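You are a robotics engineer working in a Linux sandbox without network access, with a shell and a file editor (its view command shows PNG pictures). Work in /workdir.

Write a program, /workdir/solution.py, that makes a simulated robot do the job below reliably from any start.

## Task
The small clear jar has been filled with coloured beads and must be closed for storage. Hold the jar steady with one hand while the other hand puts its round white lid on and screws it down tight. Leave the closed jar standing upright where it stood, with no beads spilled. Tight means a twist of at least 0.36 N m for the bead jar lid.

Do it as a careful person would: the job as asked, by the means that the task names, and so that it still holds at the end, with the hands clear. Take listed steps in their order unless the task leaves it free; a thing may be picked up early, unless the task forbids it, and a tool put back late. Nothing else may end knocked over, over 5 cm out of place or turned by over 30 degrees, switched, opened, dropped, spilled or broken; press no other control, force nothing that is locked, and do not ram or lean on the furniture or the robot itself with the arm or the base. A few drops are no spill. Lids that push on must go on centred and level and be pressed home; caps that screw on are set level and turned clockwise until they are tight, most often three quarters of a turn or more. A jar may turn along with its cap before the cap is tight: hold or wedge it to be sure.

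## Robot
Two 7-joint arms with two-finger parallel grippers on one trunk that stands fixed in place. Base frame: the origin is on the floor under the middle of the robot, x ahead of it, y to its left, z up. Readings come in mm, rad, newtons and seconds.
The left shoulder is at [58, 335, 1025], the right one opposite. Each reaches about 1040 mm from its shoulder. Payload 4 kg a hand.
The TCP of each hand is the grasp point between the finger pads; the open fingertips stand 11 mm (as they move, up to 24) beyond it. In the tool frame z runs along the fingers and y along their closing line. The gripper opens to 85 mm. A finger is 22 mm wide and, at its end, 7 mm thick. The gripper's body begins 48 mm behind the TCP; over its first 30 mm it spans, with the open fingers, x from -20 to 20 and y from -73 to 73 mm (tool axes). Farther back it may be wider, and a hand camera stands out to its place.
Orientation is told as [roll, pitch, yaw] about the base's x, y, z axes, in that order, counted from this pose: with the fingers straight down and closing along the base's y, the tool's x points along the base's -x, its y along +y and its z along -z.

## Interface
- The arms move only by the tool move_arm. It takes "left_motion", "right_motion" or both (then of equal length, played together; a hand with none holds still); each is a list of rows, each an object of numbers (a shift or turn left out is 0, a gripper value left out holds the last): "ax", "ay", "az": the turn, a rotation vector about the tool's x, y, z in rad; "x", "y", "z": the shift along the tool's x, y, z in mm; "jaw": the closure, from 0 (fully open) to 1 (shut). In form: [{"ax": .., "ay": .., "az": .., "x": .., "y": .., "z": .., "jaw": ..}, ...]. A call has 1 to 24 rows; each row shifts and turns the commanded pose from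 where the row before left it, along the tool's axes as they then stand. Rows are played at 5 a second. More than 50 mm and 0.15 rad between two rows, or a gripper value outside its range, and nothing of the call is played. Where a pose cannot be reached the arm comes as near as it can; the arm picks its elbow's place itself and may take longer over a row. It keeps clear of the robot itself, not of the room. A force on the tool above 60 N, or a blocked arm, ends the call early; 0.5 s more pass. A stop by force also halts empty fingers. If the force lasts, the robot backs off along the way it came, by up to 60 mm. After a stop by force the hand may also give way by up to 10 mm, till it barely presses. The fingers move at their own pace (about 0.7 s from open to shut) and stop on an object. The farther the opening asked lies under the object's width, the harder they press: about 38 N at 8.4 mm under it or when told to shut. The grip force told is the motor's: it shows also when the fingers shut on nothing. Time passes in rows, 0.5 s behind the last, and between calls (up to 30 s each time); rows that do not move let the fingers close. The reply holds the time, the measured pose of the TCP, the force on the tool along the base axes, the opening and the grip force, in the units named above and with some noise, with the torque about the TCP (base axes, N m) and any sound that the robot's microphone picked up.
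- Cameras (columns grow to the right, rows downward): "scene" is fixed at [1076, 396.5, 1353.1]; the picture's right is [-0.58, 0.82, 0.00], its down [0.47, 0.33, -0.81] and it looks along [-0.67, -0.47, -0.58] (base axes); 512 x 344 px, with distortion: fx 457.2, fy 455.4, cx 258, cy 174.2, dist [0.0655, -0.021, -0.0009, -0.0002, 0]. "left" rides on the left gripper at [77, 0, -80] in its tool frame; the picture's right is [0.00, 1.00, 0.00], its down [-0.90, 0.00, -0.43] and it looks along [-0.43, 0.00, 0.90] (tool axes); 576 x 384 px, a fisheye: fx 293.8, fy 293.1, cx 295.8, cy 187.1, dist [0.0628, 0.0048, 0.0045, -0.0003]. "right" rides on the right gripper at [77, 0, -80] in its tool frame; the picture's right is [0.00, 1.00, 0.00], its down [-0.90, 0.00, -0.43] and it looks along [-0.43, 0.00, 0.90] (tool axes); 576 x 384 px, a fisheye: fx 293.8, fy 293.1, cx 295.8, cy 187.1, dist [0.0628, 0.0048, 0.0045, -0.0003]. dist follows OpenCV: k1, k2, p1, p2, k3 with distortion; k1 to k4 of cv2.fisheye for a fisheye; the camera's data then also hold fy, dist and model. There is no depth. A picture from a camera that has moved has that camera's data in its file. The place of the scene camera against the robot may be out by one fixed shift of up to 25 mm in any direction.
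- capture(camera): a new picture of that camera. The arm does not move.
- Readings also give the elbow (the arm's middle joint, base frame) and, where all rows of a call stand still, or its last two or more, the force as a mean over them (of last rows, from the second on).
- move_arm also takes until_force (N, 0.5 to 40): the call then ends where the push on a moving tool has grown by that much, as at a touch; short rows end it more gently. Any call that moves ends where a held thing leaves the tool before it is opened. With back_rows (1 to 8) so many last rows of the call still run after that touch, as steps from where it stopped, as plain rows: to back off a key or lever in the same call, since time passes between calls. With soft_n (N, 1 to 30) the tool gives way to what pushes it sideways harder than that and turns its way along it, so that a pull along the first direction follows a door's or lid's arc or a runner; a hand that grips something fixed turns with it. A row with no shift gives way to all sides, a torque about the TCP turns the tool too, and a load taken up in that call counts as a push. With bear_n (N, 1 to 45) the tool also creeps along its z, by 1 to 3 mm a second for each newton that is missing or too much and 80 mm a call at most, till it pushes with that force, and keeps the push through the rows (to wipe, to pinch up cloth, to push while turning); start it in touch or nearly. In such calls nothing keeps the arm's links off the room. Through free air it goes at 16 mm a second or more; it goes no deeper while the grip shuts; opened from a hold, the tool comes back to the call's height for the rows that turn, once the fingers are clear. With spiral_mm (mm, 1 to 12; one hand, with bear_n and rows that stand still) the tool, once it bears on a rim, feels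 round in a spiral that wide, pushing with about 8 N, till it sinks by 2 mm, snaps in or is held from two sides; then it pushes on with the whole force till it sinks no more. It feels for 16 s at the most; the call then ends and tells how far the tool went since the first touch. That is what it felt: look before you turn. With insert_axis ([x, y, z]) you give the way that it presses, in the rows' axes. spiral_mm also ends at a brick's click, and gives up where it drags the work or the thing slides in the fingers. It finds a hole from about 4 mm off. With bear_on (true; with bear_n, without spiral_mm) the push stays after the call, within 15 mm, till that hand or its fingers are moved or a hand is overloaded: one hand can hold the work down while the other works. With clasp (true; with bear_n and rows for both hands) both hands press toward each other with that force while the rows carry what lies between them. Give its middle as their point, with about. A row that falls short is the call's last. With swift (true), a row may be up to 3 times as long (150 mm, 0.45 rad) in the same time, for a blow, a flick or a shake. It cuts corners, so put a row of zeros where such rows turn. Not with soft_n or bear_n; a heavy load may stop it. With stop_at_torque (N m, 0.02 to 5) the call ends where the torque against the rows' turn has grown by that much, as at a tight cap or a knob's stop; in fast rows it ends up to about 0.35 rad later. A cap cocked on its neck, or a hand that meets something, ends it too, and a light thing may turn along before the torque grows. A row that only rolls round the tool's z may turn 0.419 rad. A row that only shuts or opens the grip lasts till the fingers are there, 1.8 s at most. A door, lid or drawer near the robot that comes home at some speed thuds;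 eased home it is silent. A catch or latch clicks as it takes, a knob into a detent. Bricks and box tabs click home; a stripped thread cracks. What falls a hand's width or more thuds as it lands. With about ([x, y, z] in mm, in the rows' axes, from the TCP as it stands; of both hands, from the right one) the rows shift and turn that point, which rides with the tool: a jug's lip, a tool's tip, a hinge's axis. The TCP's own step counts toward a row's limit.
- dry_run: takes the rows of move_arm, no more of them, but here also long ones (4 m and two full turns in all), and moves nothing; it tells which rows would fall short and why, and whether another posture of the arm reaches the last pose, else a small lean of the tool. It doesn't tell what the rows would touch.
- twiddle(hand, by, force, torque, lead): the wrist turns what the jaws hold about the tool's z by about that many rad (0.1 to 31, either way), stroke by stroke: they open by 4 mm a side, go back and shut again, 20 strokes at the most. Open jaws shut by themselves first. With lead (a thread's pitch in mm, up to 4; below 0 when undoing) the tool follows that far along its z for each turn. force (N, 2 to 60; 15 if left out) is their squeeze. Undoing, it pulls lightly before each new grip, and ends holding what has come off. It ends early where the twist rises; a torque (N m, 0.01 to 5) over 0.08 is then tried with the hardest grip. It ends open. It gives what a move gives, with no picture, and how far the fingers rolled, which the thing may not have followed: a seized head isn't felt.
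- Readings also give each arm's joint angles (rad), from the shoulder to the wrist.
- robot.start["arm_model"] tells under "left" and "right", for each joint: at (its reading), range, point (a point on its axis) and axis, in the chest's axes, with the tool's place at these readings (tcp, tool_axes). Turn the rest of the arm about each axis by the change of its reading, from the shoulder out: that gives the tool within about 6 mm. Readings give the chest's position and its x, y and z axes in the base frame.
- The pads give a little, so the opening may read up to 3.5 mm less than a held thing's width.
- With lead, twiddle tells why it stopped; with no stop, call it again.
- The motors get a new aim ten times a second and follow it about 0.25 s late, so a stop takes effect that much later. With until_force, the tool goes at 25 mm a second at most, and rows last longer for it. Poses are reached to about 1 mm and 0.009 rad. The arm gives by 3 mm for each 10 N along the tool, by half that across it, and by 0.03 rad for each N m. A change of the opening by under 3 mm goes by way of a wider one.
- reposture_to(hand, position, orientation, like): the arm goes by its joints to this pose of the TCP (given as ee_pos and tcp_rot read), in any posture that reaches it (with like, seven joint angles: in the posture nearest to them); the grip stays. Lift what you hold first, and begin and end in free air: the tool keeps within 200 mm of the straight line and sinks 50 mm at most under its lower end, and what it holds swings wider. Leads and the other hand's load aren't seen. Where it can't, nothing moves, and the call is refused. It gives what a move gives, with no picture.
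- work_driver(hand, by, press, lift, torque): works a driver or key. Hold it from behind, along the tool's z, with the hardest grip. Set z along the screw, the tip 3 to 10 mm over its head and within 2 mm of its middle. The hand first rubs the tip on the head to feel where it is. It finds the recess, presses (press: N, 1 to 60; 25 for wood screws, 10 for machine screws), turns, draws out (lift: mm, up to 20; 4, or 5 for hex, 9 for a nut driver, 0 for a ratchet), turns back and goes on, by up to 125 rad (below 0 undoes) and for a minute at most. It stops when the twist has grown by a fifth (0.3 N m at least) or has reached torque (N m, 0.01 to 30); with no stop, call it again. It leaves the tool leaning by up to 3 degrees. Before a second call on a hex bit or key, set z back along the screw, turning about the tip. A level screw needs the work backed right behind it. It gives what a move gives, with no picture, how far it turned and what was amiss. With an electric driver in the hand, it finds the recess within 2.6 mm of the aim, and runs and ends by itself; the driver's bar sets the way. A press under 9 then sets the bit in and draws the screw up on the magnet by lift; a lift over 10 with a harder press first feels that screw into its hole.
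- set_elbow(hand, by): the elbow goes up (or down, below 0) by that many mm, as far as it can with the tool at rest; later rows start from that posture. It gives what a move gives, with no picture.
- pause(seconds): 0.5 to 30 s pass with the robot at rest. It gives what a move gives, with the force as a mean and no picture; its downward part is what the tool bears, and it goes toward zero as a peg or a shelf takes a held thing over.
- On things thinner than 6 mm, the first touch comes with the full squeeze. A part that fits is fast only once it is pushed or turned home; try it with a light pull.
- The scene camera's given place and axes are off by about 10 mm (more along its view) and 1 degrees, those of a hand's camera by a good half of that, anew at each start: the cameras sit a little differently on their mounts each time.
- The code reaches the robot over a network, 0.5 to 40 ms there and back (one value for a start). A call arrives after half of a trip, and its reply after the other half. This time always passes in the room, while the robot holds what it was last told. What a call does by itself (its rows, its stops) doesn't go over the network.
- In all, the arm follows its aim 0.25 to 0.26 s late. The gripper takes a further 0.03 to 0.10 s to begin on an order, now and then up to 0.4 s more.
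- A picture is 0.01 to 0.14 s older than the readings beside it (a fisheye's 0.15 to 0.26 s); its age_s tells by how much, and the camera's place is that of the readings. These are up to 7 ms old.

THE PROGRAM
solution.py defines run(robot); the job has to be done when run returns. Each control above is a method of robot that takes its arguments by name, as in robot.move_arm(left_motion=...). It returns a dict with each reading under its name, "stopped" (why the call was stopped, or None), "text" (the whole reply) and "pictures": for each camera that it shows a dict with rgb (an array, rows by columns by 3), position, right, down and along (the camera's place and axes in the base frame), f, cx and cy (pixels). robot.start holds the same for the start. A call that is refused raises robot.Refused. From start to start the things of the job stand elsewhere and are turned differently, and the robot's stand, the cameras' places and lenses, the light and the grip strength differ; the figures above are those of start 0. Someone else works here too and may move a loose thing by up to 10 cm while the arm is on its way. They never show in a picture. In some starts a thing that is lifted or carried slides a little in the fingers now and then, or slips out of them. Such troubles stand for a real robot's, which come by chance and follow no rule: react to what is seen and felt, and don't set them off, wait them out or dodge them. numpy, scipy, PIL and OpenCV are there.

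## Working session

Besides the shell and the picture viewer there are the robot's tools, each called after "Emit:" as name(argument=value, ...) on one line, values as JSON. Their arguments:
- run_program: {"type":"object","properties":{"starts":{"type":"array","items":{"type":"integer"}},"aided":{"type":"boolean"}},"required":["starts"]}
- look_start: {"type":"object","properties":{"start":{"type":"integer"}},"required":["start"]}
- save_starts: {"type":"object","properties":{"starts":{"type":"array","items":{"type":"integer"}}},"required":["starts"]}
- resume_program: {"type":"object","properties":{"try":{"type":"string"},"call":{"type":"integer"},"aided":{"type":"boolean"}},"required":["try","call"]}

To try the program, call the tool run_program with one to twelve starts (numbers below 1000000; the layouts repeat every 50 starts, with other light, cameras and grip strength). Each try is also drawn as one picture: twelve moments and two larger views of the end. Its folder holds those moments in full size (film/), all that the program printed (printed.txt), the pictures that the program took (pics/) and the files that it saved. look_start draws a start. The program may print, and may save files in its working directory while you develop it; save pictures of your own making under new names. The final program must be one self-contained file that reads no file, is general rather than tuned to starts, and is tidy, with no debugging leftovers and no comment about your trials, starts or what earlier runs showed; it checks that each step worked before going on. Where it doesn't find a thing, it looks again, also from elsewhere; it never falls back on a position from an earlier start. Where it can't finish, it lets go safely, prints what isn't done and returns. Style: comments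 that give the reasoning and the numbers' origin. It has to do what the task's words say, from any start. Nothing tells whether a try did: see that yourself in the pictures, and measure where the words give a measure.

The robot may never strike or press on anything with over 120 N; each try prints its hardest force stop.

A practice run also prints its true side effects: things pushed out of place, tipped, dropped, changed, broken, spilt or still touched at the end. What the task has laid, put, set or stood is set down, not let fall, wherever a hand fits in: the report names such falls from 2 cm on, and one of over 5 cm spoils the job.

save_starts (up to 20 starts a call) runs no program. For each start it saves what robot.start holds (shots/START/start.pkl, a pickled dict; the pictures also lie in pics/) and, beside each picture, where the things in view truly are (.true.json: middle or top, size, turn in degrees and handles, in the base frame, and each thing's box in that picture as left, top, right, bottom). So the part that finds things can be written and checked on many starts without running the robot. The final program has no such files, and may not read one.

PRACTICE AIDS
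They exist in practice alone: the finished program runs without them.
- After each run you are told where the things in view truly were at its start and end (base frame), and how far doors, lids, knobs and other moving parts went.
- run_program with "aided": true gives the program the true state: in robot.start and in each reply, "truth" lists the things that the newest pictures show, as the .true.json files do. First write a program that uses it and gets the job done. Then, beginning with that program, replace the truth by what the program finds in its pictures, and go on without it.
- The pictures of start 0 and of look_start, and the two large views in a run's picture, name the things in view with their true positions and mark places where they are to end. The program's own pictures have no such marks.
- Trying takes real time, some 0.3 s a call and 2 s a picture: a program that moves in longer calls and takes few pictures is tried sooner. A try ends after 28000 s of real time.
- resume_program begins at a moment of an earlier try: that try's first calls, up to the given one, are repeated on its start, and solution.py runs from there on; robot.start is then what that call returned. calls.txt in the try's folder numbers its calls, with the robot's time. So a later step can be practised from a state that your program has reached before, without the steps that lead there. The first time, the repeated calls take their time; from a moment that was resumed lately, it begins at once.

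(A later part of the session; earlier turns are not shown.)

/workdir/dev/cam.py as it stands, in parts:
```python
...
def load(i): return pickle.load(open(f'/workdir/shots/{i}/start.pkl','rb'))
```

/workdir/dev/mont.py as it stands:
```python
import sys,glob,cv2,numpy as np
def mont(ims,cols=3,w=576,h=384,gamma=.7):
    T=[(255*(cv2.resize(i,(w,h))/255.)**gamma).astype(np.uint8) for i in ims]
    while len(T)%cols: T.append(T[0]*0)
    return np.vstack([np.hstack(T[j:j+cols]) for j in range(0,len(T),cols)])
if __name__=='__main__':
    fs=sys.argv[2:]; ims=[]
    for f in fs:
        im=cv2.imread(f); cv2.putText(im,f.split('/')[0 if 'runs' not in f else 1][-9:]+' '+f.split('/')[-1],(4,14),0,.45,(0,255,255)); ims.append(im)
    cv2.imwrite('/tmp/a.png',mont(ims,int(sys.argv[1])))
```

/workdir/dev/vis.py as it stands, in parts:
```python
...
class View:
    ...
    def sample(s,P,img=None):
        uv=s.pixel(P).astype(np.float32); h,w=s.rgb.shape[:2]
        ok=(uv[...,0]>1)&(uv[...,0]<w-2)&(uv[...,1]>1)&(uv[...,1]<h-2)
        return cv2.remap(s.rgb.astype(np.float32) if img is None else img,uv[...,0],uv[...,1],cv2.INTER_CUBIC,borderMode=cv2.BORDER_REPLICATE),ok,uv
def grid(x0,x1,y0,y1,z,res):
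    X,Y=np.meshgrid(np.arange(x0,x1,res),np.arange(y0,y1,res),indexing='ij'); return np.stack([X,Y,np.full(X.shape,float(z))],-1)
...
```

View /tmp/a.png

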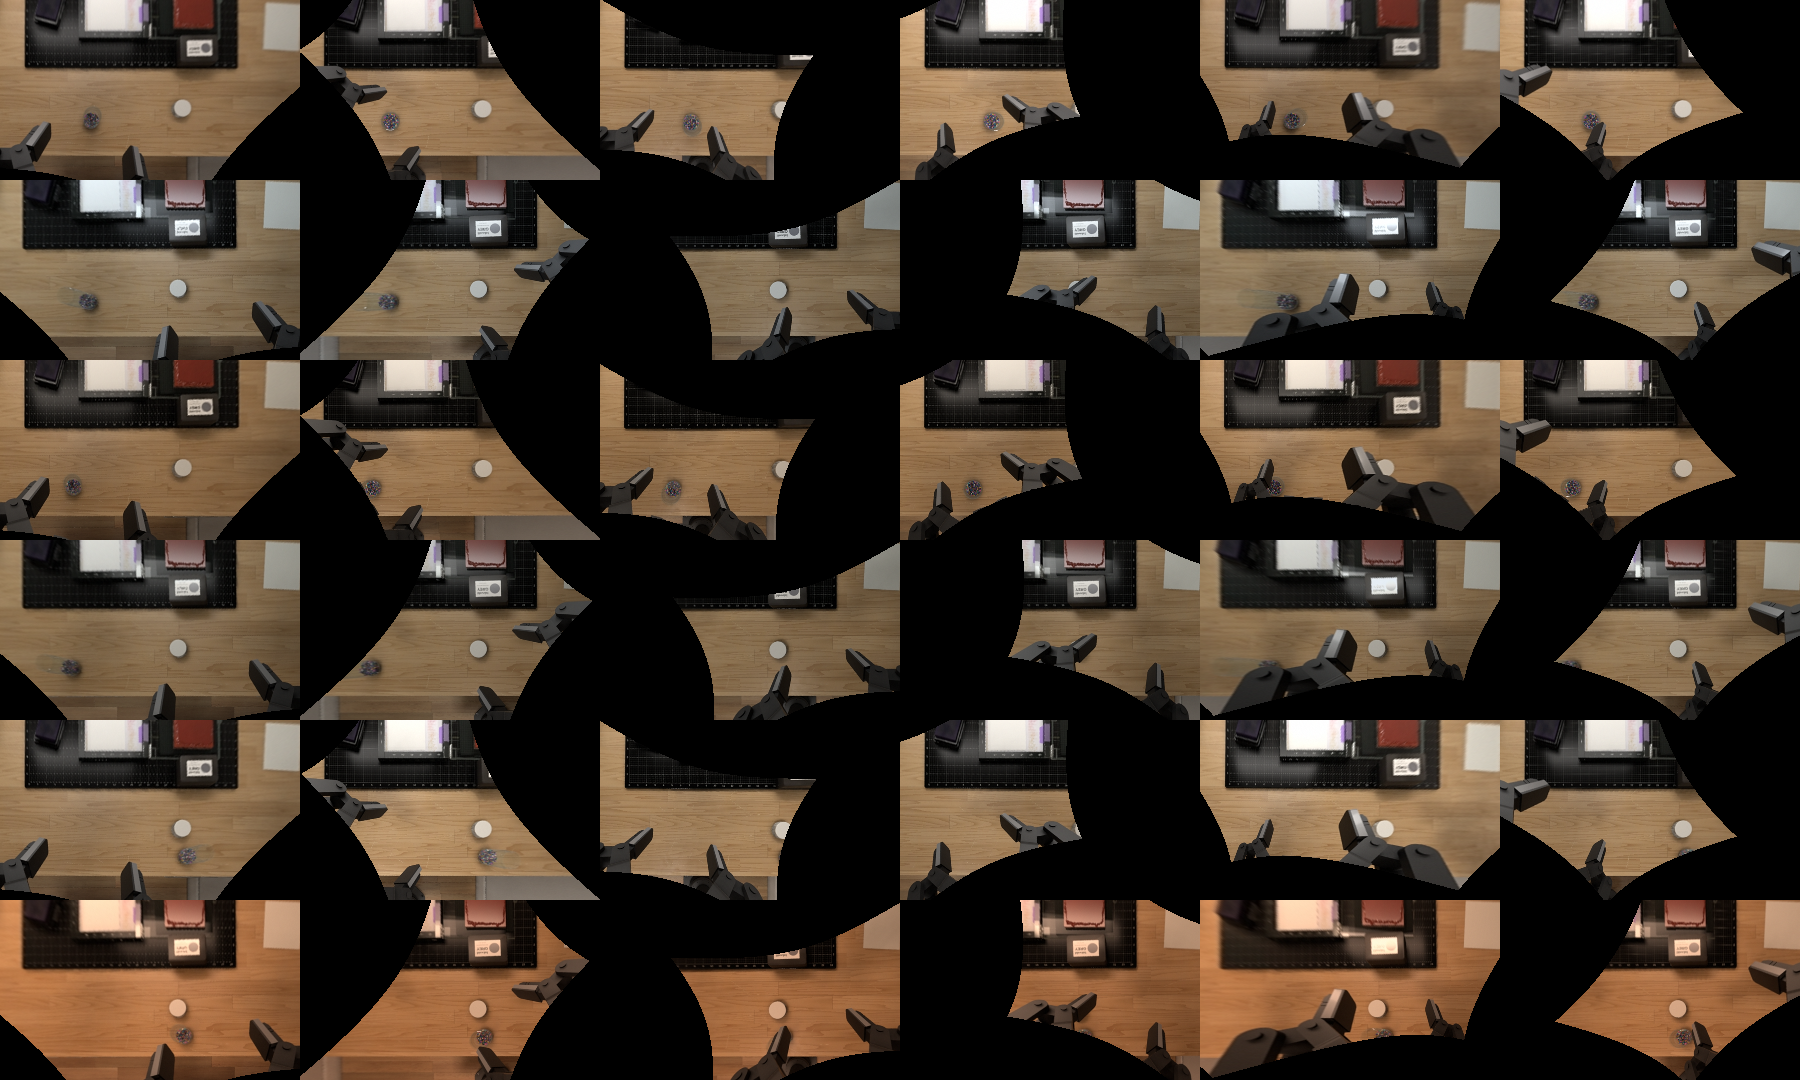

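```bash
cd /workdir; ls runs/010_start1/pics | grep png | tail -8; python3 dev/mont.py 3 runs/004_start0/pics/{011_right,016_right,018_right,020_right,024_right,025_left}.png $(ls runs/010_start1/pics/*.png | tail -6)
```

```text
022_right.png
025_left.png
028_left.png
030_left.png
033_left.png
040_right.png
042_right.png
044_right.png
```

View /tmp/a.png

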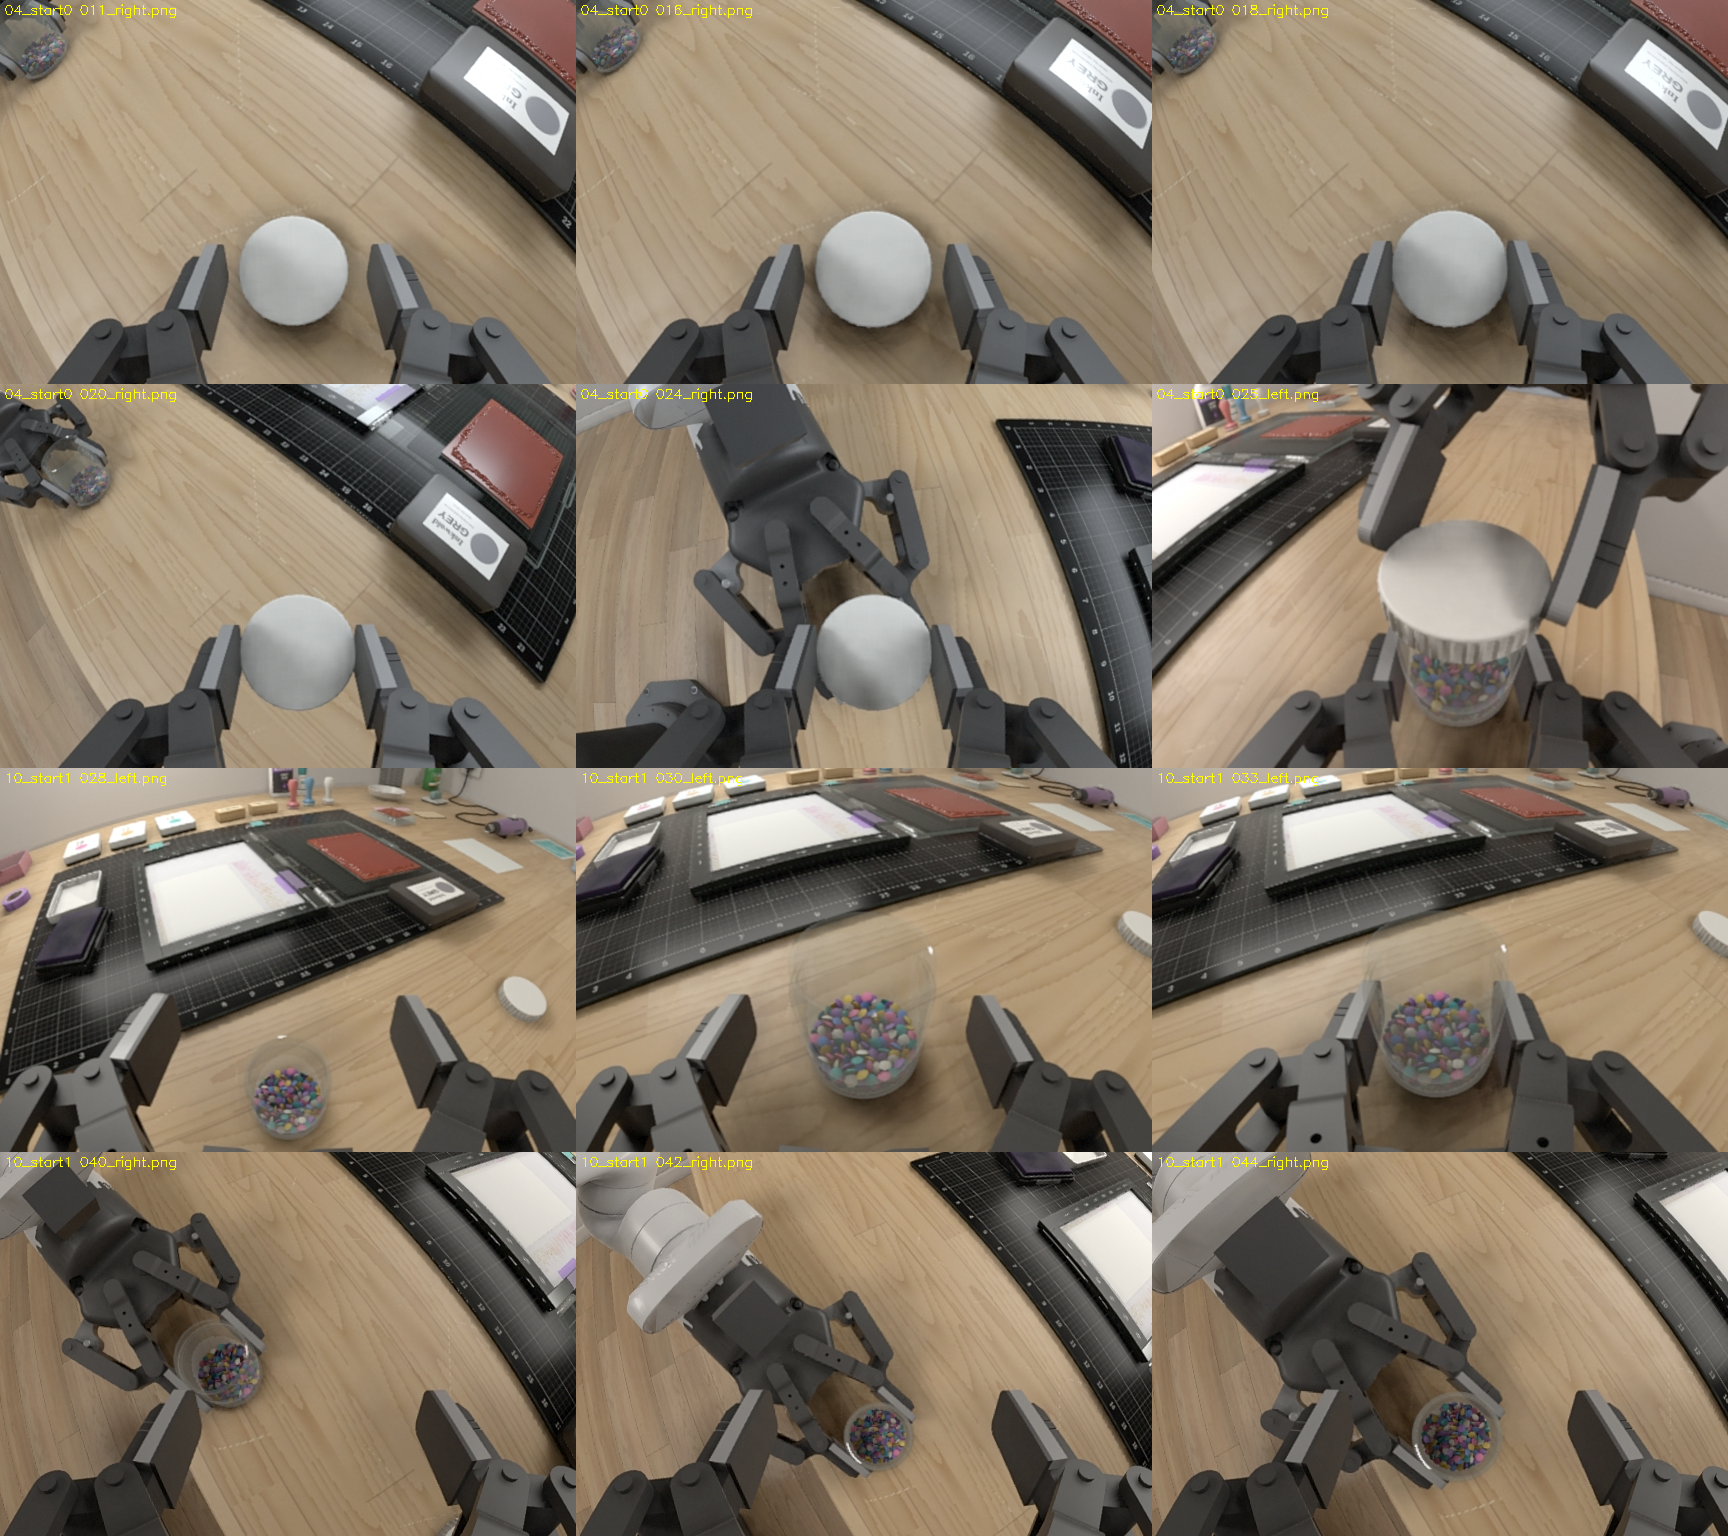

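```bash
cd /workdir
cd dev; cat > t4.py <<'E'
from vis import *
import pickle,sys
D=pickle.load(open('/tmp/cal.pkl','rb'))
def wood(v):
    G=grid(560,1100,-450,450,800,4.)
    im,ok,uv=v.sample(G); l=np.log(im[ok].clip(0)+8)
    f=np.c_[l[:,0]-l[:,2],l[:,1]]
    H,a,b=np.histogram2d(f[:,0],f[:,1],bins=(40,40),range=((-.5,1.9),(2.5,5.7)))
    H=cv2.GaussianBlur(H,(0,0),1.); i,j=np.unravel_index(H.argmax(),H.shape)
    near=(abs(f[:,0]-a[i]-.03)<.1)&(abs(f[:,1]-b[j]-.04)<.25)
    return np.median(l[near],0),near.mean()
rows=[]
for s,cam,k in [(0,'left',0),(0,'right',0),(20,'right',0),(21,'left',0),(27,'right',1),(1,'left',8),(1,'right',7)]:
    v=D[s][cam][k]; w,fr=wood(v); print(s,cam,np.exp(w).round(),fr.round(2))
    l=np.log(v.rgb.astype(np.float32)+8)-w
    warm=l[...,2]-l[...,0]; gm=l[...,1]-(l[...,0]+l[...,2])/2; L=l[...,1]
    t=lambda a,sc:cv2.cvtColor((128+a*128/sc).clip(0,255).astype(np.uint8),8)
    rows.append(np.hstack([v.rgb[...,::-1],t(L,1.),t(warm,.8),t(gm,.25)]))
cv2.imwrite('/tmp/a.png',cv2.resize(np.vstack(rows),None,fx=.7,fy=.7,interpolation=cv2.INTER_AREA))
for s in D:
    print(s,[ (np.exp(wood(v)[0]).round().astype(int).tolist(),round(wood(v)[1],2)) for c in D[s] for v in D[s][c][4:9:2]])
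E
python3 t4.py
```

```text
0 left [150. 120.  88.] 0.47
0 right [143. 123.  95.] 0.49
20 right [182. 121.  76.] 0.5
21 left [177. 149. 109.] 0.45
27 right [138. 116.  89.] 0.46
1 left [158. 130.  95.] 0.39
1 right [154. 124.  89.] 0.34
0 [([148, 119, 88], np.float64(0.44)), ([167, 134, 98], np.float64(0.42)), ([165, 133, 100], np.float64(0.38)), ([145, 125, 97], np.float64(0.43)), ([140, 120, 94], np.float64(0.3)), ([124, 106, 83], np.float64(0.25))]
1 [([145, 118, 85], np.float64(0.46)), ([155, 126, 91], np.float64(0.4)), ([158, 130, 95], np.float64(0.39)), ([140, 113, 82], np.float64(0.47)), ([132, 106, 77], np.float64(0.41)), ([136, 110, 80], np.float64(0.39))]
2 [([147, 115, 84], np.float64(0.49)), ([160, 126, 91], np.float64(0.34)), ([162, 128, 93], np.float64(0.24)), ([146, 114, 82], np.float64(0.45)), ([150, 116, 83], np.float64(0.38)), ([162, 125, 90], np.float64(0.36))]
3 [([154, 120, 84], np.float64(0.37)), ([152, 118, 83], np.float64(0.4)), ([158, 125, 90], np.float64(0.38)), ([137, 112, 83], np.float64(0.42)), ([118, 97, 72], np.float64(0.3)), ([115, 94, 70], np.float64(0.28))]
10 [([144, 120, 91], np.float64(0.52)), ([154, 129, 97], np.float64(0.44)), ([148, 125, 96], np.float64(0.36)), ([145, 122, 91], np.float64(0.48)), ([150, 126, 94], np.float64(0.36)), ([137, 115, 86], np.float64(0.36))]
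20 [([177, 142, 104], np.float64(0.43)), ([160, 128, 92], np.float64(0.46)), ([156, 125, 91], np.float64(0.44)), ([179, 119, 76], np.float64(0.41))]
21 [([180, 151, 112], np.float64(0.48)), ([175, 147, 107], np.float64(0.43)), ([170, 143, 106], np.float64(0.49)), ([159, 138, 104], np.float64(0.48))]
27 [([140, 118, 92], np.float64(0.42)), ([134, 113, 88], np.float64(0.44)), ([132, 111, 87], np.float64(0.4)), ([142, 119, 92], np.float64(0.42)), ([137, 115, 90], np.float64(0.28)), ([130, 109, 86], np.float64(0.25))]
```

View /tmp/a.png

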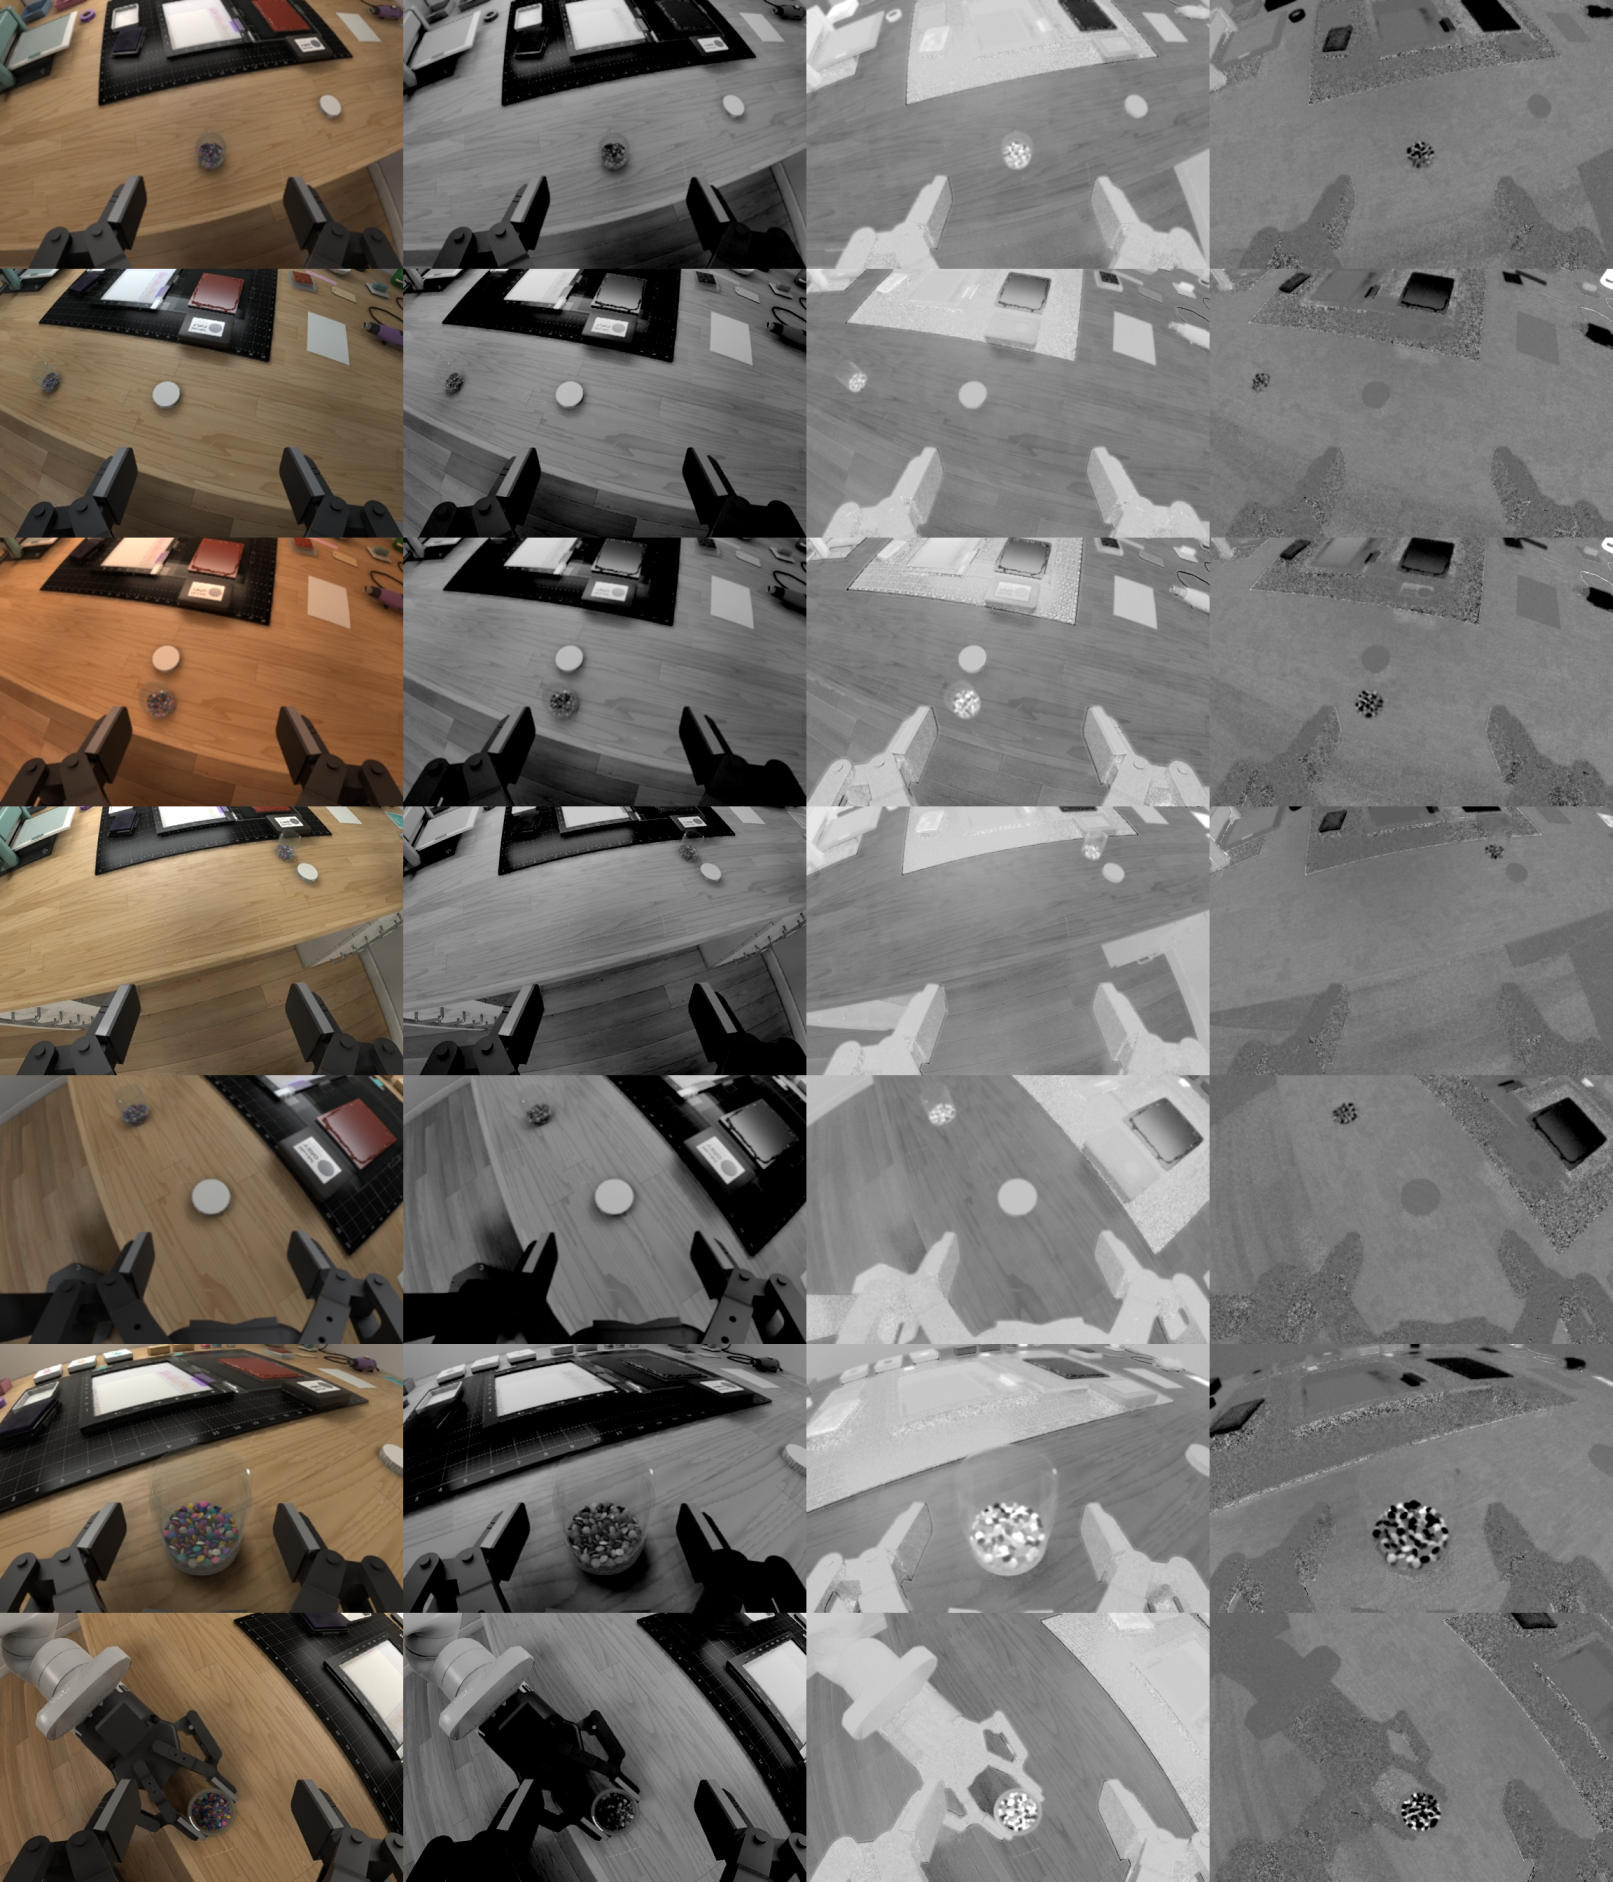

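```bash
cd /workdir/dev; cat > p1.py <<'E'
import itertools

import cv2
import numpy as np
from scipy.optimize import least_squares
from scipy.spatial.transform import Rotation

# Lengths are in mm, angles in degrees, forces in N and twists in N m, all in the base frame.
UP = np.array([0.0, 0.0, 1.0])
HANDS = ("left", "right")

DESK_GUESS = 800.0
LID_R, LID_H = 24.5, 11.0
JAR_R, JAR_H = 24.0, 56.0
BEADS_R, BEADS_Z = 21.0, 10.0
AREA = (540.0, 1100.0, -460.0, 460.0)


def ramp(x, zero, one):
    """0 at x = zero, 1 at x = one, level beyond both."""
    return np.clip((x - zero) / (one - zero), 0.0, 1.0)


def plane_grid(area, z, step):
    """Points of a level grid over area = (x0, x1, y0, y1); rows run along x."""
    x, y = np.meshgrid(np.arange(area[0], area[1], step), np.arange(area[2], area[3], step), indexing="ij")
    return np.stack([x, y, np.full(x.shape, z)], -1)


def ring_mean(image, inner, outer):
    """Mean of the image over a ring (radii in cells) round every cell."""
    k = np.arange(-int(outer), int(outer) + 1)
    radius = np.hypot(k[:, None], k[None])
    kernel = ((radius >= inner) & (radius <= outer)).astype(np.float32)
    return cv2.filter2D(image.astype(np.float32), -1, kernel / kernel.sum(), borderType=cv2.BORDER_CONSTANT)


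class Mount:
    """Place and axes of a hand camera in its tool's frame."""

    def __init__(self, picture, tcp, axes):
        self.place = axes.T @ (np.array(picture["position"]) - tcp)
        camera = np.array([picture["right"], picture["down"], picture["along"]]).T
        self.axes = Rotation.from_matrix(axes.T @ camera).as_matrix()


class View:
    """A hand camera's picture, its geometry, and maps of what its colours may be."""

    def __init__(self, picture, tcp, axes, mount):
        self.tcp, self.tool, self.mount = tcp, axes, mount
        self.focal = np.array([picture["f"], picture["fy"]])
        self.middle = np.array([picture["cx"], picture["cy"]])
        self.lens = np.r_[np.array(picture["dist"])[::-1], 1.0]
        self.rgb = np.asarray(picture["rgb"], np.float32)
        colour = np.log(cv2.GaussianBlur(self.rgb, (0, 0), 0.7) + 8)
        red, green, blue = np.moveaxis(colour - self._wood(colour), -1, 0)
        cool = blue - red
        tint = green - (red + blue) / 2 + 0.09 * cool
        lit = ramp(green, -1.4, -1.0)
        self.blue = blue
        self.bare = ramp(np.abs(cool), 0.25, 0.15) * ramp(np.abs(tint), 0.1, 0.06) * lit
        self.white = ramp(cool, 0.15, 0.3) * ramp(green, -0.45, -0.15) * ramp(np.abs(tint), 0.08, 0.04)
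        self.green, self.pink = ramp(tint, 0.02, 0.07) * lit, ramp(-tint, 0.03, 0.09) * lit

    def _wood(self, colour):
        """The commonest colour of the work area: that of the bare desk."""
        seen = self.sample(colour, plane_grid(AREA, DESK_GUESS, 4.0), np.nan).reshape(-1, 3)
        seen = seen[~np.isnan(seen[:, 0])]
        key = np.c_[(seen[:, 0] - seen[:, 2]) / 0.06, seen[:, 1] / 0.1]
        counts, *edges = np.histogram2d(*key.T, bins=(np.arange(-10, 35), np.arange(35, 58)))
        peak = np.unravel_index(cv2.GaussianBlur(counts, (0, 0), 1.0).argmax(), counts.shape)
        mode = np.array([edges[0][peak[0]], edges[1][peak[1]]]) + 0.5
        return np.median(seen[np.linalg.norm(key - mode, axis=1) < 2.5], axis=0)

    @property
    def eye(self):
        return self.tcp + self.tool @ self.mount.place

    @property
    def axes(self):
        return self.tool @ self.mount.axes

    def sample(self, image, points, outside=0.0):
        """Values of an image of this view at a 2D array of points (OpenCV's fisheye model)."""
        ray = (points - self.eye) @ self.axes
        radius = np.maximum(np.hypot(ray[..., 0], ray[..., 1]), 1e-9)
        angle = np.arctan2(radius, ray[..., 2])
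        scale = angle * np.polyval(self.lens, angle ** 2) / radius
        pixel = (ray[..., :2] * scale[..., None] * self.focal + self.middle).astype(np.float32)
        return cv2.remap(image, pixel, None, cv2.INTER_LINEAR, borderValue=(outside,) * 3)


def grain_features(view):
    """SIFT features of the bare desk in a top-down redrawing of the view at 1 mm a cell."""
    grid = plane_grid(AREA, DESK_GUESS, 1.0)
    grey = view.sample(np.log(view.rgb.mean(2) + 20), grid, 4.5)
    detail = cv2.GaussianBlur(grey, (0, 0), 0.8) - cv2.GaussianBlur(grey, (0, 0), 8)
    detail /= np.sqrt(cv2.GaussianBlur(detail ** 2, (0, 0), 12)) + 0.005
    image = np.clip(128 + 45 * detail, 0, 255).astype(np.uint8)
    usable = cv2.GaussianBlur(view.sample(view.bare, grid), (0, 0), 4) > 0.9
    usable &= np.linalg.norm(grid - view.eye, axis=2) < 2 * (view.eye[2] - DESK_GUESS)
    sift = cv2.SIFT_create(2500, edgeThreshold=15)
    found = {(*k.pt, k.size, k.octave) for k in sift.detect(image, usable.astype(np.uint8))}
    keys, descriptors = sift.compute(image, [cv2.KeyPoint(u, v, size, 0, 0, o) for u, v, size, o in sorted(found)])
    return grid[0, 0] + np.array([[k.pt[1], k.pt[0], 0.0] for k in keys]).reshape(-1, 3), descriptors


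def calibrate(views):
    mount = views[0].mount
    features = [grain_features(view) for view in views]
    which, rays = [], []
    for pair in itertools.combinations(range(len(views)), 2):
        (p, dp), (q, dq) = (features[i] for i in pair)
        if min(len(p), len(q)) < 2:
            continue
        near = (np.linalg.norm(p[:, None] - q[None], axis=2) < 45).astype(np.uint8)
        for best in cv2.BFMatcher().knnMatch(dp, dq, 2, mask=near):
            if len(best) == 2 and best[0].distance < 0.7 * best[1].distance:
                ends = p[best[0].queryIdx], q[best[0].trainIdx]
                which.append(pair)
                rays.append([(end - views[i].eye) @ views[i].axes for i, end in zip(pair, ends)])
    which, rays = np.array(which), np.array(rays)
    tcps, tools = np.array([v.tcp for v in views])[which], np.array([v.tool for v in views])[which]

    def hits(x):
        eyes = tcps + tools @ (mount.place + x[:3])
        axes = mount.axes @ Rotation.from_rotvec(x[3:6] / 100).as_matrix()
        ways = np.einsum("npij,npj->npi", tools, rays @ axes.T)
        return (eyes + ways * ((DESK_GUESS + x[6] - eyes[..., 2]) / ways[..., 2])[..., None])[..., :2]

    def gaps(x):
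        return np.diff(hits(x), axis=1)[:, 0]

    x, keep = np.zeros(7), np.ones(len(which), bool)
    for scale in (3.0, 1.0, 0.5):
        x = least_squares(lambda x: np.r_[gaps(x)[keep].ravel(), x / 30], x, loss="cauchy", f_scale=scale).x
        keep = np.linalg.norm(gaps(x), axis=1) < 4 * scale
    points = hits(x)[keep].mean(1)
    print(len(which),keep.sum(),x.round(2),np.sqrt((gaps(x)[keep]**2).mean(0)).round(2),points[:,0].min().round(),np.percentile(points[:,0],1).round())
    mount.place = mount.place + x[:3]
    mount.axes = mount.axes @ Rotation.from_rotvec(x[3:6] / 100).as_matrix()
    return DESK_GUESS + x[6], points
E
cat > t5.py <<'E'
from p1 import *
import pickle,time
np.set_printoptions(precision=2,suppress=True,linewidth=200)
R0=np.diag([-1.,1,-1])
def views(log,cam):
    out=[];m=None
    for e in log:
        if e['cam']!=cam: continue
        s=e['last']; p=np.array(s[cam+'_ee_pos']); R=Rotation.from_euler('xyz',s[cam+'_tcp_rot']).as_matrix()@R0
        if m is None: m=Mount(e['pic'],p,R)
        v=View(e['pic'],p,R,m); v.tag=e['tag']; v.truth={t['name']:np.array(t['centre']) for t in e['read'].get('truth',[])}; v.read=s; out.append(v)
    return out
if __name__=='__main__':
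  out={}
  for s in [0,1,2,3,10,20,21,27]:
    log=pickle.load(open(f'../runs/010_start{s}/log.pkl','rb')); d={}
    for cam in ('left','right'):
        vs=views(log,cam); print(s,cam,end=' ')
        z,P=calibrate([v for v in vs if v.tag=='cal']); d[cam]=vs
    out[s]=d
  pickle.dump(out,open('/tmp/cal.pkl','wb'))
E
time python3 t5.py
```

```text
0 left 3402 2667 [ 5.8  -2.8  -0.31  0.49 -1.01 -0.71  0.89] [0.38 0.78] 649.0 679.0
0 right 3677 2046 [ 2.23 -2.52  1.79  0.26 -0.03 -0.27 -0.04] [0.37 0.94] 644.0 658.0
1 left 4561 3546 [-10.68   4.62   2.22  -0.86   0.87  -0.3    0.4 ] [0.4  0.79] 732.0 749.0
1 right 4454 2944 [-4.85 -5.29  7.79 -0.76 -0.39 -0.75  0.75] [0.62 0.9 ] 736.0 745.0
2 left 4575 3659 [ 1.93  0.36  2.31 -0.43 -0.18  0.43  0.9 ] [0.35 0.78] 741.0 748.0
2 right 4482 2414 [-2.36  5.62 -0.9  -0.09 -0.4   0.52  0.3 ] [0.49 0.91] 741.0 748.0
3 left 2952 2393 [-2.64 -0.12 -2.4  -0.23  0.1   0.08  0.55] [0.29 0.68] 660.0 680.0
3 right 3688 2860 [-1.92  0.83  0.54 -0.    0.04  0.01  0.61] [0.32 0.81] 645.0 664.0
10 left 5414 4058 [ 6.56 -1.3   2.64 -0.19  0.06  0.24 -0.36] [0.41 0.95] 738.0 747.0
10 right 5051 3683 [ 0.86  3.35  9.4   0.49 -0.47 -0.19 -0.92] [0.56 0.87] 738.0 746.0
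20 left 3256 2629 [-0.78  0.75 -2.63 -0.17 -0.05  0.44  0.98] [0.4  0.82] 635.0 679.0
20 right 3511 2428 [-0.37  3.67  1.81 -0.17 -0.7  -0.07  1.4 ] [0.5  0.94] 644.0 658.0
21 left 5420 4273 [-2.11 -1.99  7.46 -0.4   0.17  0.29  0.77] [0.48 0.87] 740.0 753.0
21 right 4572 3279 [-5.17  4.26  6.18  0.05  0.63 -0.41 -0.81] [0.65 0.82] 734.0 744.0
27 left 2911 2311 [ 5.47 -2.57 -2.6  -0.27  0.5   0.21  0.78] [0.3  0.79] 660.0 680.0
27 right 3152 2231 [ -2.28  -6.86 -11.2   -0.65  -0.23   0.91  -0.7 ] [0.37 0.84] 645.0 660.0
real	0m31.053s
user	0m32.647s
sys	0m5.397s
```

```bash
cd /workdir/dev; cat >> p1.py <<'E'


def spot_disc(view, thing, desk):
    """Best match for the lid or the jar's beads in a view: (score from 0 to 1, its foot on the desk)."""
    step = 1.5
    grid = plane_grid(AREA, desk + (LID_H if thing == "lid" else BEADS_Z), step)

    def mean(image, inner, outer):
        return ring_mean(view.sample(image, grid), inner / step, outer / step)

    if thing == "lid":
        score = mean(view.white, 0, LID_R - 1) - 1.5 * mean(view.white, LID_R + 3, LID_R + 12)
    else:
        beads = view.green + view.pink
        score = 1.5 * (mean(beads, 0, BEADS_R) - mean(beads, BEADS_R + 3, BEADS_R + 12))
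        score *= ramp(np.minimum(mean(view.green, 0, BEADS_R), mean(view.pink, 0, BEADS_R)), 0.0, 0.04)
    score *= ramp(mean(view.bare, 30, 42), 0.05, 0.25)
    best = np.unravel_index(score.argmax(), score.shape)
    return float(score[best]), np.r_[grid[best][:2], desk]
E
cat > t6.py <<'E'
from t5 import *
D=pickle.load(open('/tmp/cal.pkl','rb'))
for s in D:
    T={}
    for c in D[s]:
        for v in D[s][c]: T.update({k:x for k,x in v.truth.items() if k not in T})
    for thing,name in (('lid','bead jar lid'),('jar','bead jar')):
      for c in D[s]:
        o=[]
        for v in D[s][c]:
            sc,p=spot_disc(v,thing,800.); t=v.truth.get(name,T[name]); e=np.linalg.norm((p-t)[:2])
            o.append('%.2f/%s'%(sc,'%.1f'%e if e<20 else 'X'))
        print(s,thing,c[0],' '.join('%9s'%x for x in o))
E
time python3 t6.py
```

```text
0 lid l  0.92/4.0  0.92/5.0 0.79/12.7    0.25/X  0.90/3.5  0.94/3.5  0.94/3.5  0.82/5.4  0.69/5.4  0.72/3.5
0 lid r  1.00/2.1  1.00/1.1  1.00/1.1    0.53/X  1.00/2.5  1.00/1.1    0.50/X    0.37/X    0.36/X
0 jar l  0.81/1.0  1.06/1.0  0.94/0.5  1.02/1.0  0.86/1.8  1.04/1.0  1.01/1.0  0.90/1.0  0.85/1.8  0.72/2.9
0 jar r  0.17/3.6  0.55/6.0    0.00/X    0.00/X  0.18/7.8  0.59/4.5  0.76/2.7  0.84/2.5  0.87/2.5
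1 lid l  0.89/8.8 0.90/10.5 0.90/10.5    0.24/X 0.83/10.5  0.89/9.2  0.95/6.5  0.91/9.5    0.56/X 0.57/19.4
1 lid r  0.93/1.6  0.99/1.8  1.00/1.6  0.99/2.5  0.94/1.6  0.98/1.8    0.38/X    0.43/X    0.31/X
1 jar l  0.26/5.9  0.72/4.5  0.87/2.5  0.69/3.2  0.76/5.3  0.65/4.5  1.08/1.4  0.96/1.4  0.95/1.1  0.82/1.1
1 jar r  0.20/3.6    0.00/X  0.53/8.9    0.00/X  0.34/5.1    0.00/X  0.69/1.6  0.72/2.5  0.68/2.5
2 lid l  0.92/4.2  0.95/5.4  0.95/4.7  0.77/8.1  0.87/4.2  0.93/5.4    0.24/X    0.28/X    0.46/X    0.47/X
2 lid r  0.93/2.1  0.99/2.1  1.00/2.1  1.00/4.7  0.98/2.1  0.99/2.1    0.37/X    0.44/X    0.33/X
2 jar l  0.71/6.4  0.72/3.2  0.81/2.5  0.76/3.2  0.72/5.3  0.71/5.3  1.08/1.1  0.93/1.1  0.95/1.4  0.83/2.7
2 jar r  0.03/6.5    0.00/X    0.00/X    0.00/X 0.27/19.2    0.00/X  0.70/2.2  0.73/1.1  0.66/2.2
3 lid l  0.91/2.1  0.92/3.6  0.89/8.4    0.24/X  0.85/3.5  0.92/3.6  0.87/5.1  0.74/0.7  0.70/1.1  0.72/1.1
3 lid r  0.99/1.1  1.00/1.1  1.00/1.1    0.51/X  1.00/0.7  1.00/0.7    0.35/X    0.31/X    0.29/X
3 jar l  0.94/1.8  1.02/0.5  0.93/1.0  1.07/1.0  0.86/2.5  1.04/0.5  1.04/1.0  0.82/1.0  0.95/1.0  0.87/1.8
3 jar r 0.24/12.1  0.54/4.6    0.00/X    0.00/X 0.13/15.2 0.37/14.6  0.73/0.5  0.87/0.5  0.91/1.6
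10 lid l  0.87/5.1  0.92/9.2 0.78/11.6    0.26/X  0.69/6.0 0.88/11.3 0.44/15.2 0.84/11.5    0.33/X    0.32/X
10 lid r  0.94/1.0  0.99/1.8  1.00/1.0  0.99/0.5  0.91/0.5  0.99/1.0    0.47/X    0.39/X    0.27/X
10 jar l  0.19/4.5  0.69/3.9  0.81/1.8  0.66/2.9  0.72/2.9  0.58/2.9  1.07/1.0  1.01/1.8  1.00/1.0  0.85/0.5
10 jar r  0.23/5.0    0.02/X  0.52/7.2    0.00/X  0.45/3.2    0.00/X  0.66/2.1  0.72/2.1  0.65/1.1
20 lid l  0.92/4.0  0.92/5.0  0.93/8.1    0.24/X  0.77/6.1  0.92/4.0  1.00/1.4  0.63/6.4  0.85/2.2  0.89/1.1
20 lid r  1.00/0.7  1.00/0.7  1.00/0.7    0.47/X  1.00/2.2  1.00/0.7
20 jar l  0.29/5.9  0.54/4.1    0.00/X    0.00/X    0.00/X 0.21/14.1  1.09/1.1  0.93/1.1  0.92/2.1  0.69/1.1
20 jar r  0.84/1.1  0.93/2.1 0.00/10.6  0.24/9.2  0.54/5.5  0.98/2.2
21 lid l  0.91/7.9  0.91/9.2  0.92/9.2    0.25/X 0.79/10.5 0.92/10.0  0.76/3.0  0.25/9.3    0.24/X    0.24/X
21 lid r  0.94/0.5  0.98/0.5  1.00/1.8  0.98/1.8  0.93/0.5  0.98/0.5
21 jar l  0.43/7.1  0.66/9.3    0.01/X    0.00/X 0.58/13.5 0.67/11.3  1.08/1.0  0.98/0.5  0.94/1.0  0.77/0.5
21 jar r  0.24/3.2  0.66/1.6    0.10/X  0.74/1.0  0.56/1.8  0.67/1.8
27 lid l  0.93/3.5  0.93/5.0  0.94/6.6 0.42/15.6  0.78/5.0  0.93/3.5  0.98/3.5  0.91/5.0  0.76/5.4  0.75/3.5
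27 lid r  0.99/1.1  1.00/1.4  1.00/1.4    0.53/X  1.00/1.1  1.00/1.1    0.48/X    0.31/X    0.30/X
27 jar l  0.81/0.0  1.00/1.5  0.87/1.5  0.54/4.2  0.81/0.0  0.96/1.5  1.06/0.0  0.91/1.5  0.85/2.1  0.71/2.1
27 jar r 0.14/17.6 0.42/17.1  0.56/3.4 0.14/12.1    0.01/X  0.60/3.4  0.72/1.4  0.85/0.7  0.93/1.4
real	0m21.851s
user	0m18.483s
sys	0m4.410s
```

```bash
cd /workdir/dev; cat > t7.py <<'E'
from t5 import *
D=pickle.load(open('/tmp/cal.pkl','rb'))
ims=[]
def fit(v,p,z,R):
    step=.4
    G=plane_grid((p[0]-34,p[0]+34,p[1]-34,p[1]+34),z,step)
    b=v.sample(v.green+v.pink,G)
    k=cv2.getStructuringElement(cv2.MORPH_ELLIPSE,(13,13))
    b=cv2.morphologyEx(cv2.GaussianBlur(b,(0,0),1.),cv2.MORPH_CLOSE,k)
    rad=np.linalg.norm
    def cost(x):
        r=rad(G[...,:2]-x[:2],axis=2); return (ramp(r,x[2]+1.5,x[2]-1.5)-b).ravel()
    x=least_squares(cost,[p[0],p[1],R]).x
    im=v.sample(v.rgb,G).clip(0,255).astype(np.uint8)[...,::-1].copy(); bb=cv2.cvtColor((b*255).astype(np.uint8),8)
    c=((x[:2]-G[0,0,:2])/step)[::-1]
    for i in (im,bb): cv2.circle(i,tuple((c*16).astype(int)),int(x[2]/step*16),(0,255,0),1,cv2.LINE_AA,4)
    ims.append(np.vstack([im[:168,:168],bb[:168,:168]]))
    return x
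rows=[]
for s in D:
    ims=[]
    for c in D[s]:
        for v in D[s][c][6:]:
            t=v.truth['bead jar']; x=fit(v,t,810.,21); d=t-v.eye; u=d[:2]/np.linalg.norm(d[:2]); e=x[:2]-t[:2]
            print(s,c[0],v.tag,'tan %.2f'%(np.linalg.norm(d[:2])/(v.eye[2]-810)),'err',e,'along %.2f across %.2f R %.2f'%(e@u,e[1]*u[0]-e[0]*u[1],x[2]))
    while len(ims)<7: ims.append(ims[0]*0)
    rows.append(np.hstack(ims))
cv2.imwrite('/tmp/a.png',np.vstack([rows[i] for i in (0,1,5,7)]))
E
time python3 t7.py
```

```text
0 l jar tan 0.05 err [ 0.85 -0.79] along 1.10 across -0.35 R 22.22
0 l jar tan 0.31 err [ 1.04 -0.32] along 1.06 across 0.24 R 21.54
0 l jar tan 0.50 err [ 1.22 -1.28] along 1.71 across -0.47 R 21.43
0 l jarheld tan 0.51 err [ 2.97 -2.71] along 3.94 across -0.78 R 20.06
0 r jarheld tan 0.33 err [-0.23 -1.72] along -1.46 across 0.94 R 21.15
0 r jarheld tan 0.01 err [-0.17 -1.75] along 1.38 across 1.09 R 21.55
0 r jarheld tan 0.02 err [ 0.52 -1.18] along -0.28 across 1.26 R 21.99
1 l jar tan 0.07 err [-0.72 -0.4 ] along -0.70 across -0.43 R 21.98
1 l jar tan 0.34 err [-0.55 -0.28] along -0.38 across -0.48 R 21.32
1 l jar tan 0.60 err [-0.86 -0.01] along -0.77 across -0.38 R 21.17
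1 l jarheld tan 0.61 err [-0.72 -0.33] along -0.52 across -0.59 R 20.64
1 r jarheld tan 0.33 err [ 3.64 -1.09] along -2.21 across -3.09 R 18.90
1 r jarheld tan 0.02 err [2.41 1.31] along 1.00 across 2.55 R 20.85
1 r jarheld tan 0.02 err [ 6.01 -4.39] along 7.03 across -2.45 R 16.99
2 l jar tan 0.05 err [ 1.14 -0.21] along 1.15 across -0.02 R 22.31
2 l jar tan 0.31 err [ 0.51 -0.15] along 0.53 across 0.02 R 21.67
2 l jar tan 0.53 err [ 1.15 -0.87] along 1.38 across -0.43 R 21.70
2 l jarheld tan 0.53 err [ 2.16 -1.38] along 2.50 across -0.58 R 21.16
2 r jarheld tan 0.34 err [1.3  0.02] along -0.41 across -1.24 R 21.33
2 r jarheld tan 0.02 err [1.45 0.18] along 0.15 across -1.45 R 20.40
2 r jarheld tan 0.01 err [ 1.88 -0.45] along 0.13 across -1.93 R 21.07
3 l jar tan 0.07 err [ 0.3  -0.51] along 0.41 across -0.42 R 22.31
3 l jar tan 0.34 err [ 0.28 -0.88] along 0.62 across -0.68 R 21.71
3 l jar tan 0.57 err [-0.29 -0.7 ] along 0.05 across -0.76 R 22.06
3 l jarheld tan 0.57 err [ 1.16 -0.63] along 1.32 across -0.07 R 21.33
3 r jarheld tan 0.34 err [ 0.17 -0.51] along -0.54 across 0.01 R 21.43
3 r jarheld tan 0.01 err [-0.43  0.26] along 0.22 across 0.45 R 21.74
3 r jarheld tan 0.02 err [-0.47 -0.67] along -0.63 across 0.52 R 21.86
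10 l jar tan 0.01 err [-0.95  0.05] along -0.71 across -0.64 R 22.49
10 l jar tan 0.29 err [-1.44  0.79] along -1.65 across -0.05 R 21.69
10 l jar tan 0.48 err [-0.97  0.39] along -1.03 across -0.15 R 21.79
10 l jarheld tan 0.48 err [0.15 0.31] along -0.03 across 0.35 R 21.36
10 r jarheld tan 0.33 err [ 3.31 -0.5 ] along -1.85 across -2.79 R 18.10
10 r jarheld tan 0.02 err [ 6.17 -0.12] along -5.65 across 2.49 R 18.22
10 r jarheld tan 0.03 err [ 4.87 -1.11] along -3.99 across 3.00 R 18.20
20 l jar tan 0.06 err [0.56 0.08] along 0.47 across 0.32 R 22.22
20 l jar tan 0.33 err [0.33 0.18] along 0.09 across 0.36 R 21.83
20 l jar tan 0.54 err [-0.12 -1.  ] along 0.68 across -0.75 R 21.59
20 l jarheld tan 0.55 err [ 1.38 -1.99] along 2.40 across -0.28 R 20.23
21 l jar tan 0.04 err [-0.64  0.1 ] along -0.54 across -0.35 R 21.93
21 l jar tan 0.28 err [-0.04  0.42] along -0.31 across 0.29 R 21.44
21 l jar tan 0.50 err [-0.81  0.62] along -1.01 across -0.10 R 20.84
21 l jarheld tan 0.50 err [ 0.97 -1.11] along 1.47 across -0.14 R 19.51
27 l jar tan 0.04 err [ 0.5  -0.17] along 0.52 across 0.06 R 22.16
27 l jar tan 0.32 err [1.1  0.92] along 0.37 across 1.39 R 21.66
27 l jar tan 0.54 err [ 0.79 -0.59] along 0.99 across -0.03 R 21.58
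27 l jarheld tan 0.54 err [ 2.09 -2.63] along 3.22 across -0.97 R 19.97
27 r jarheld tan 0.33 err [ 1.48 -0.57] along -0.77 across -1.38 R 20.89
27 r jarheld tan 0.06 err [-0.53  1.34] along -0.12 across 1.44 R 21.62
27 r jarheld tan 0.06 err [ 0.58 -0.77] along 0.34 across -0.90 R 21.45
real	0m4.980s
user	0m8.599s
sys	0m0.762s
```

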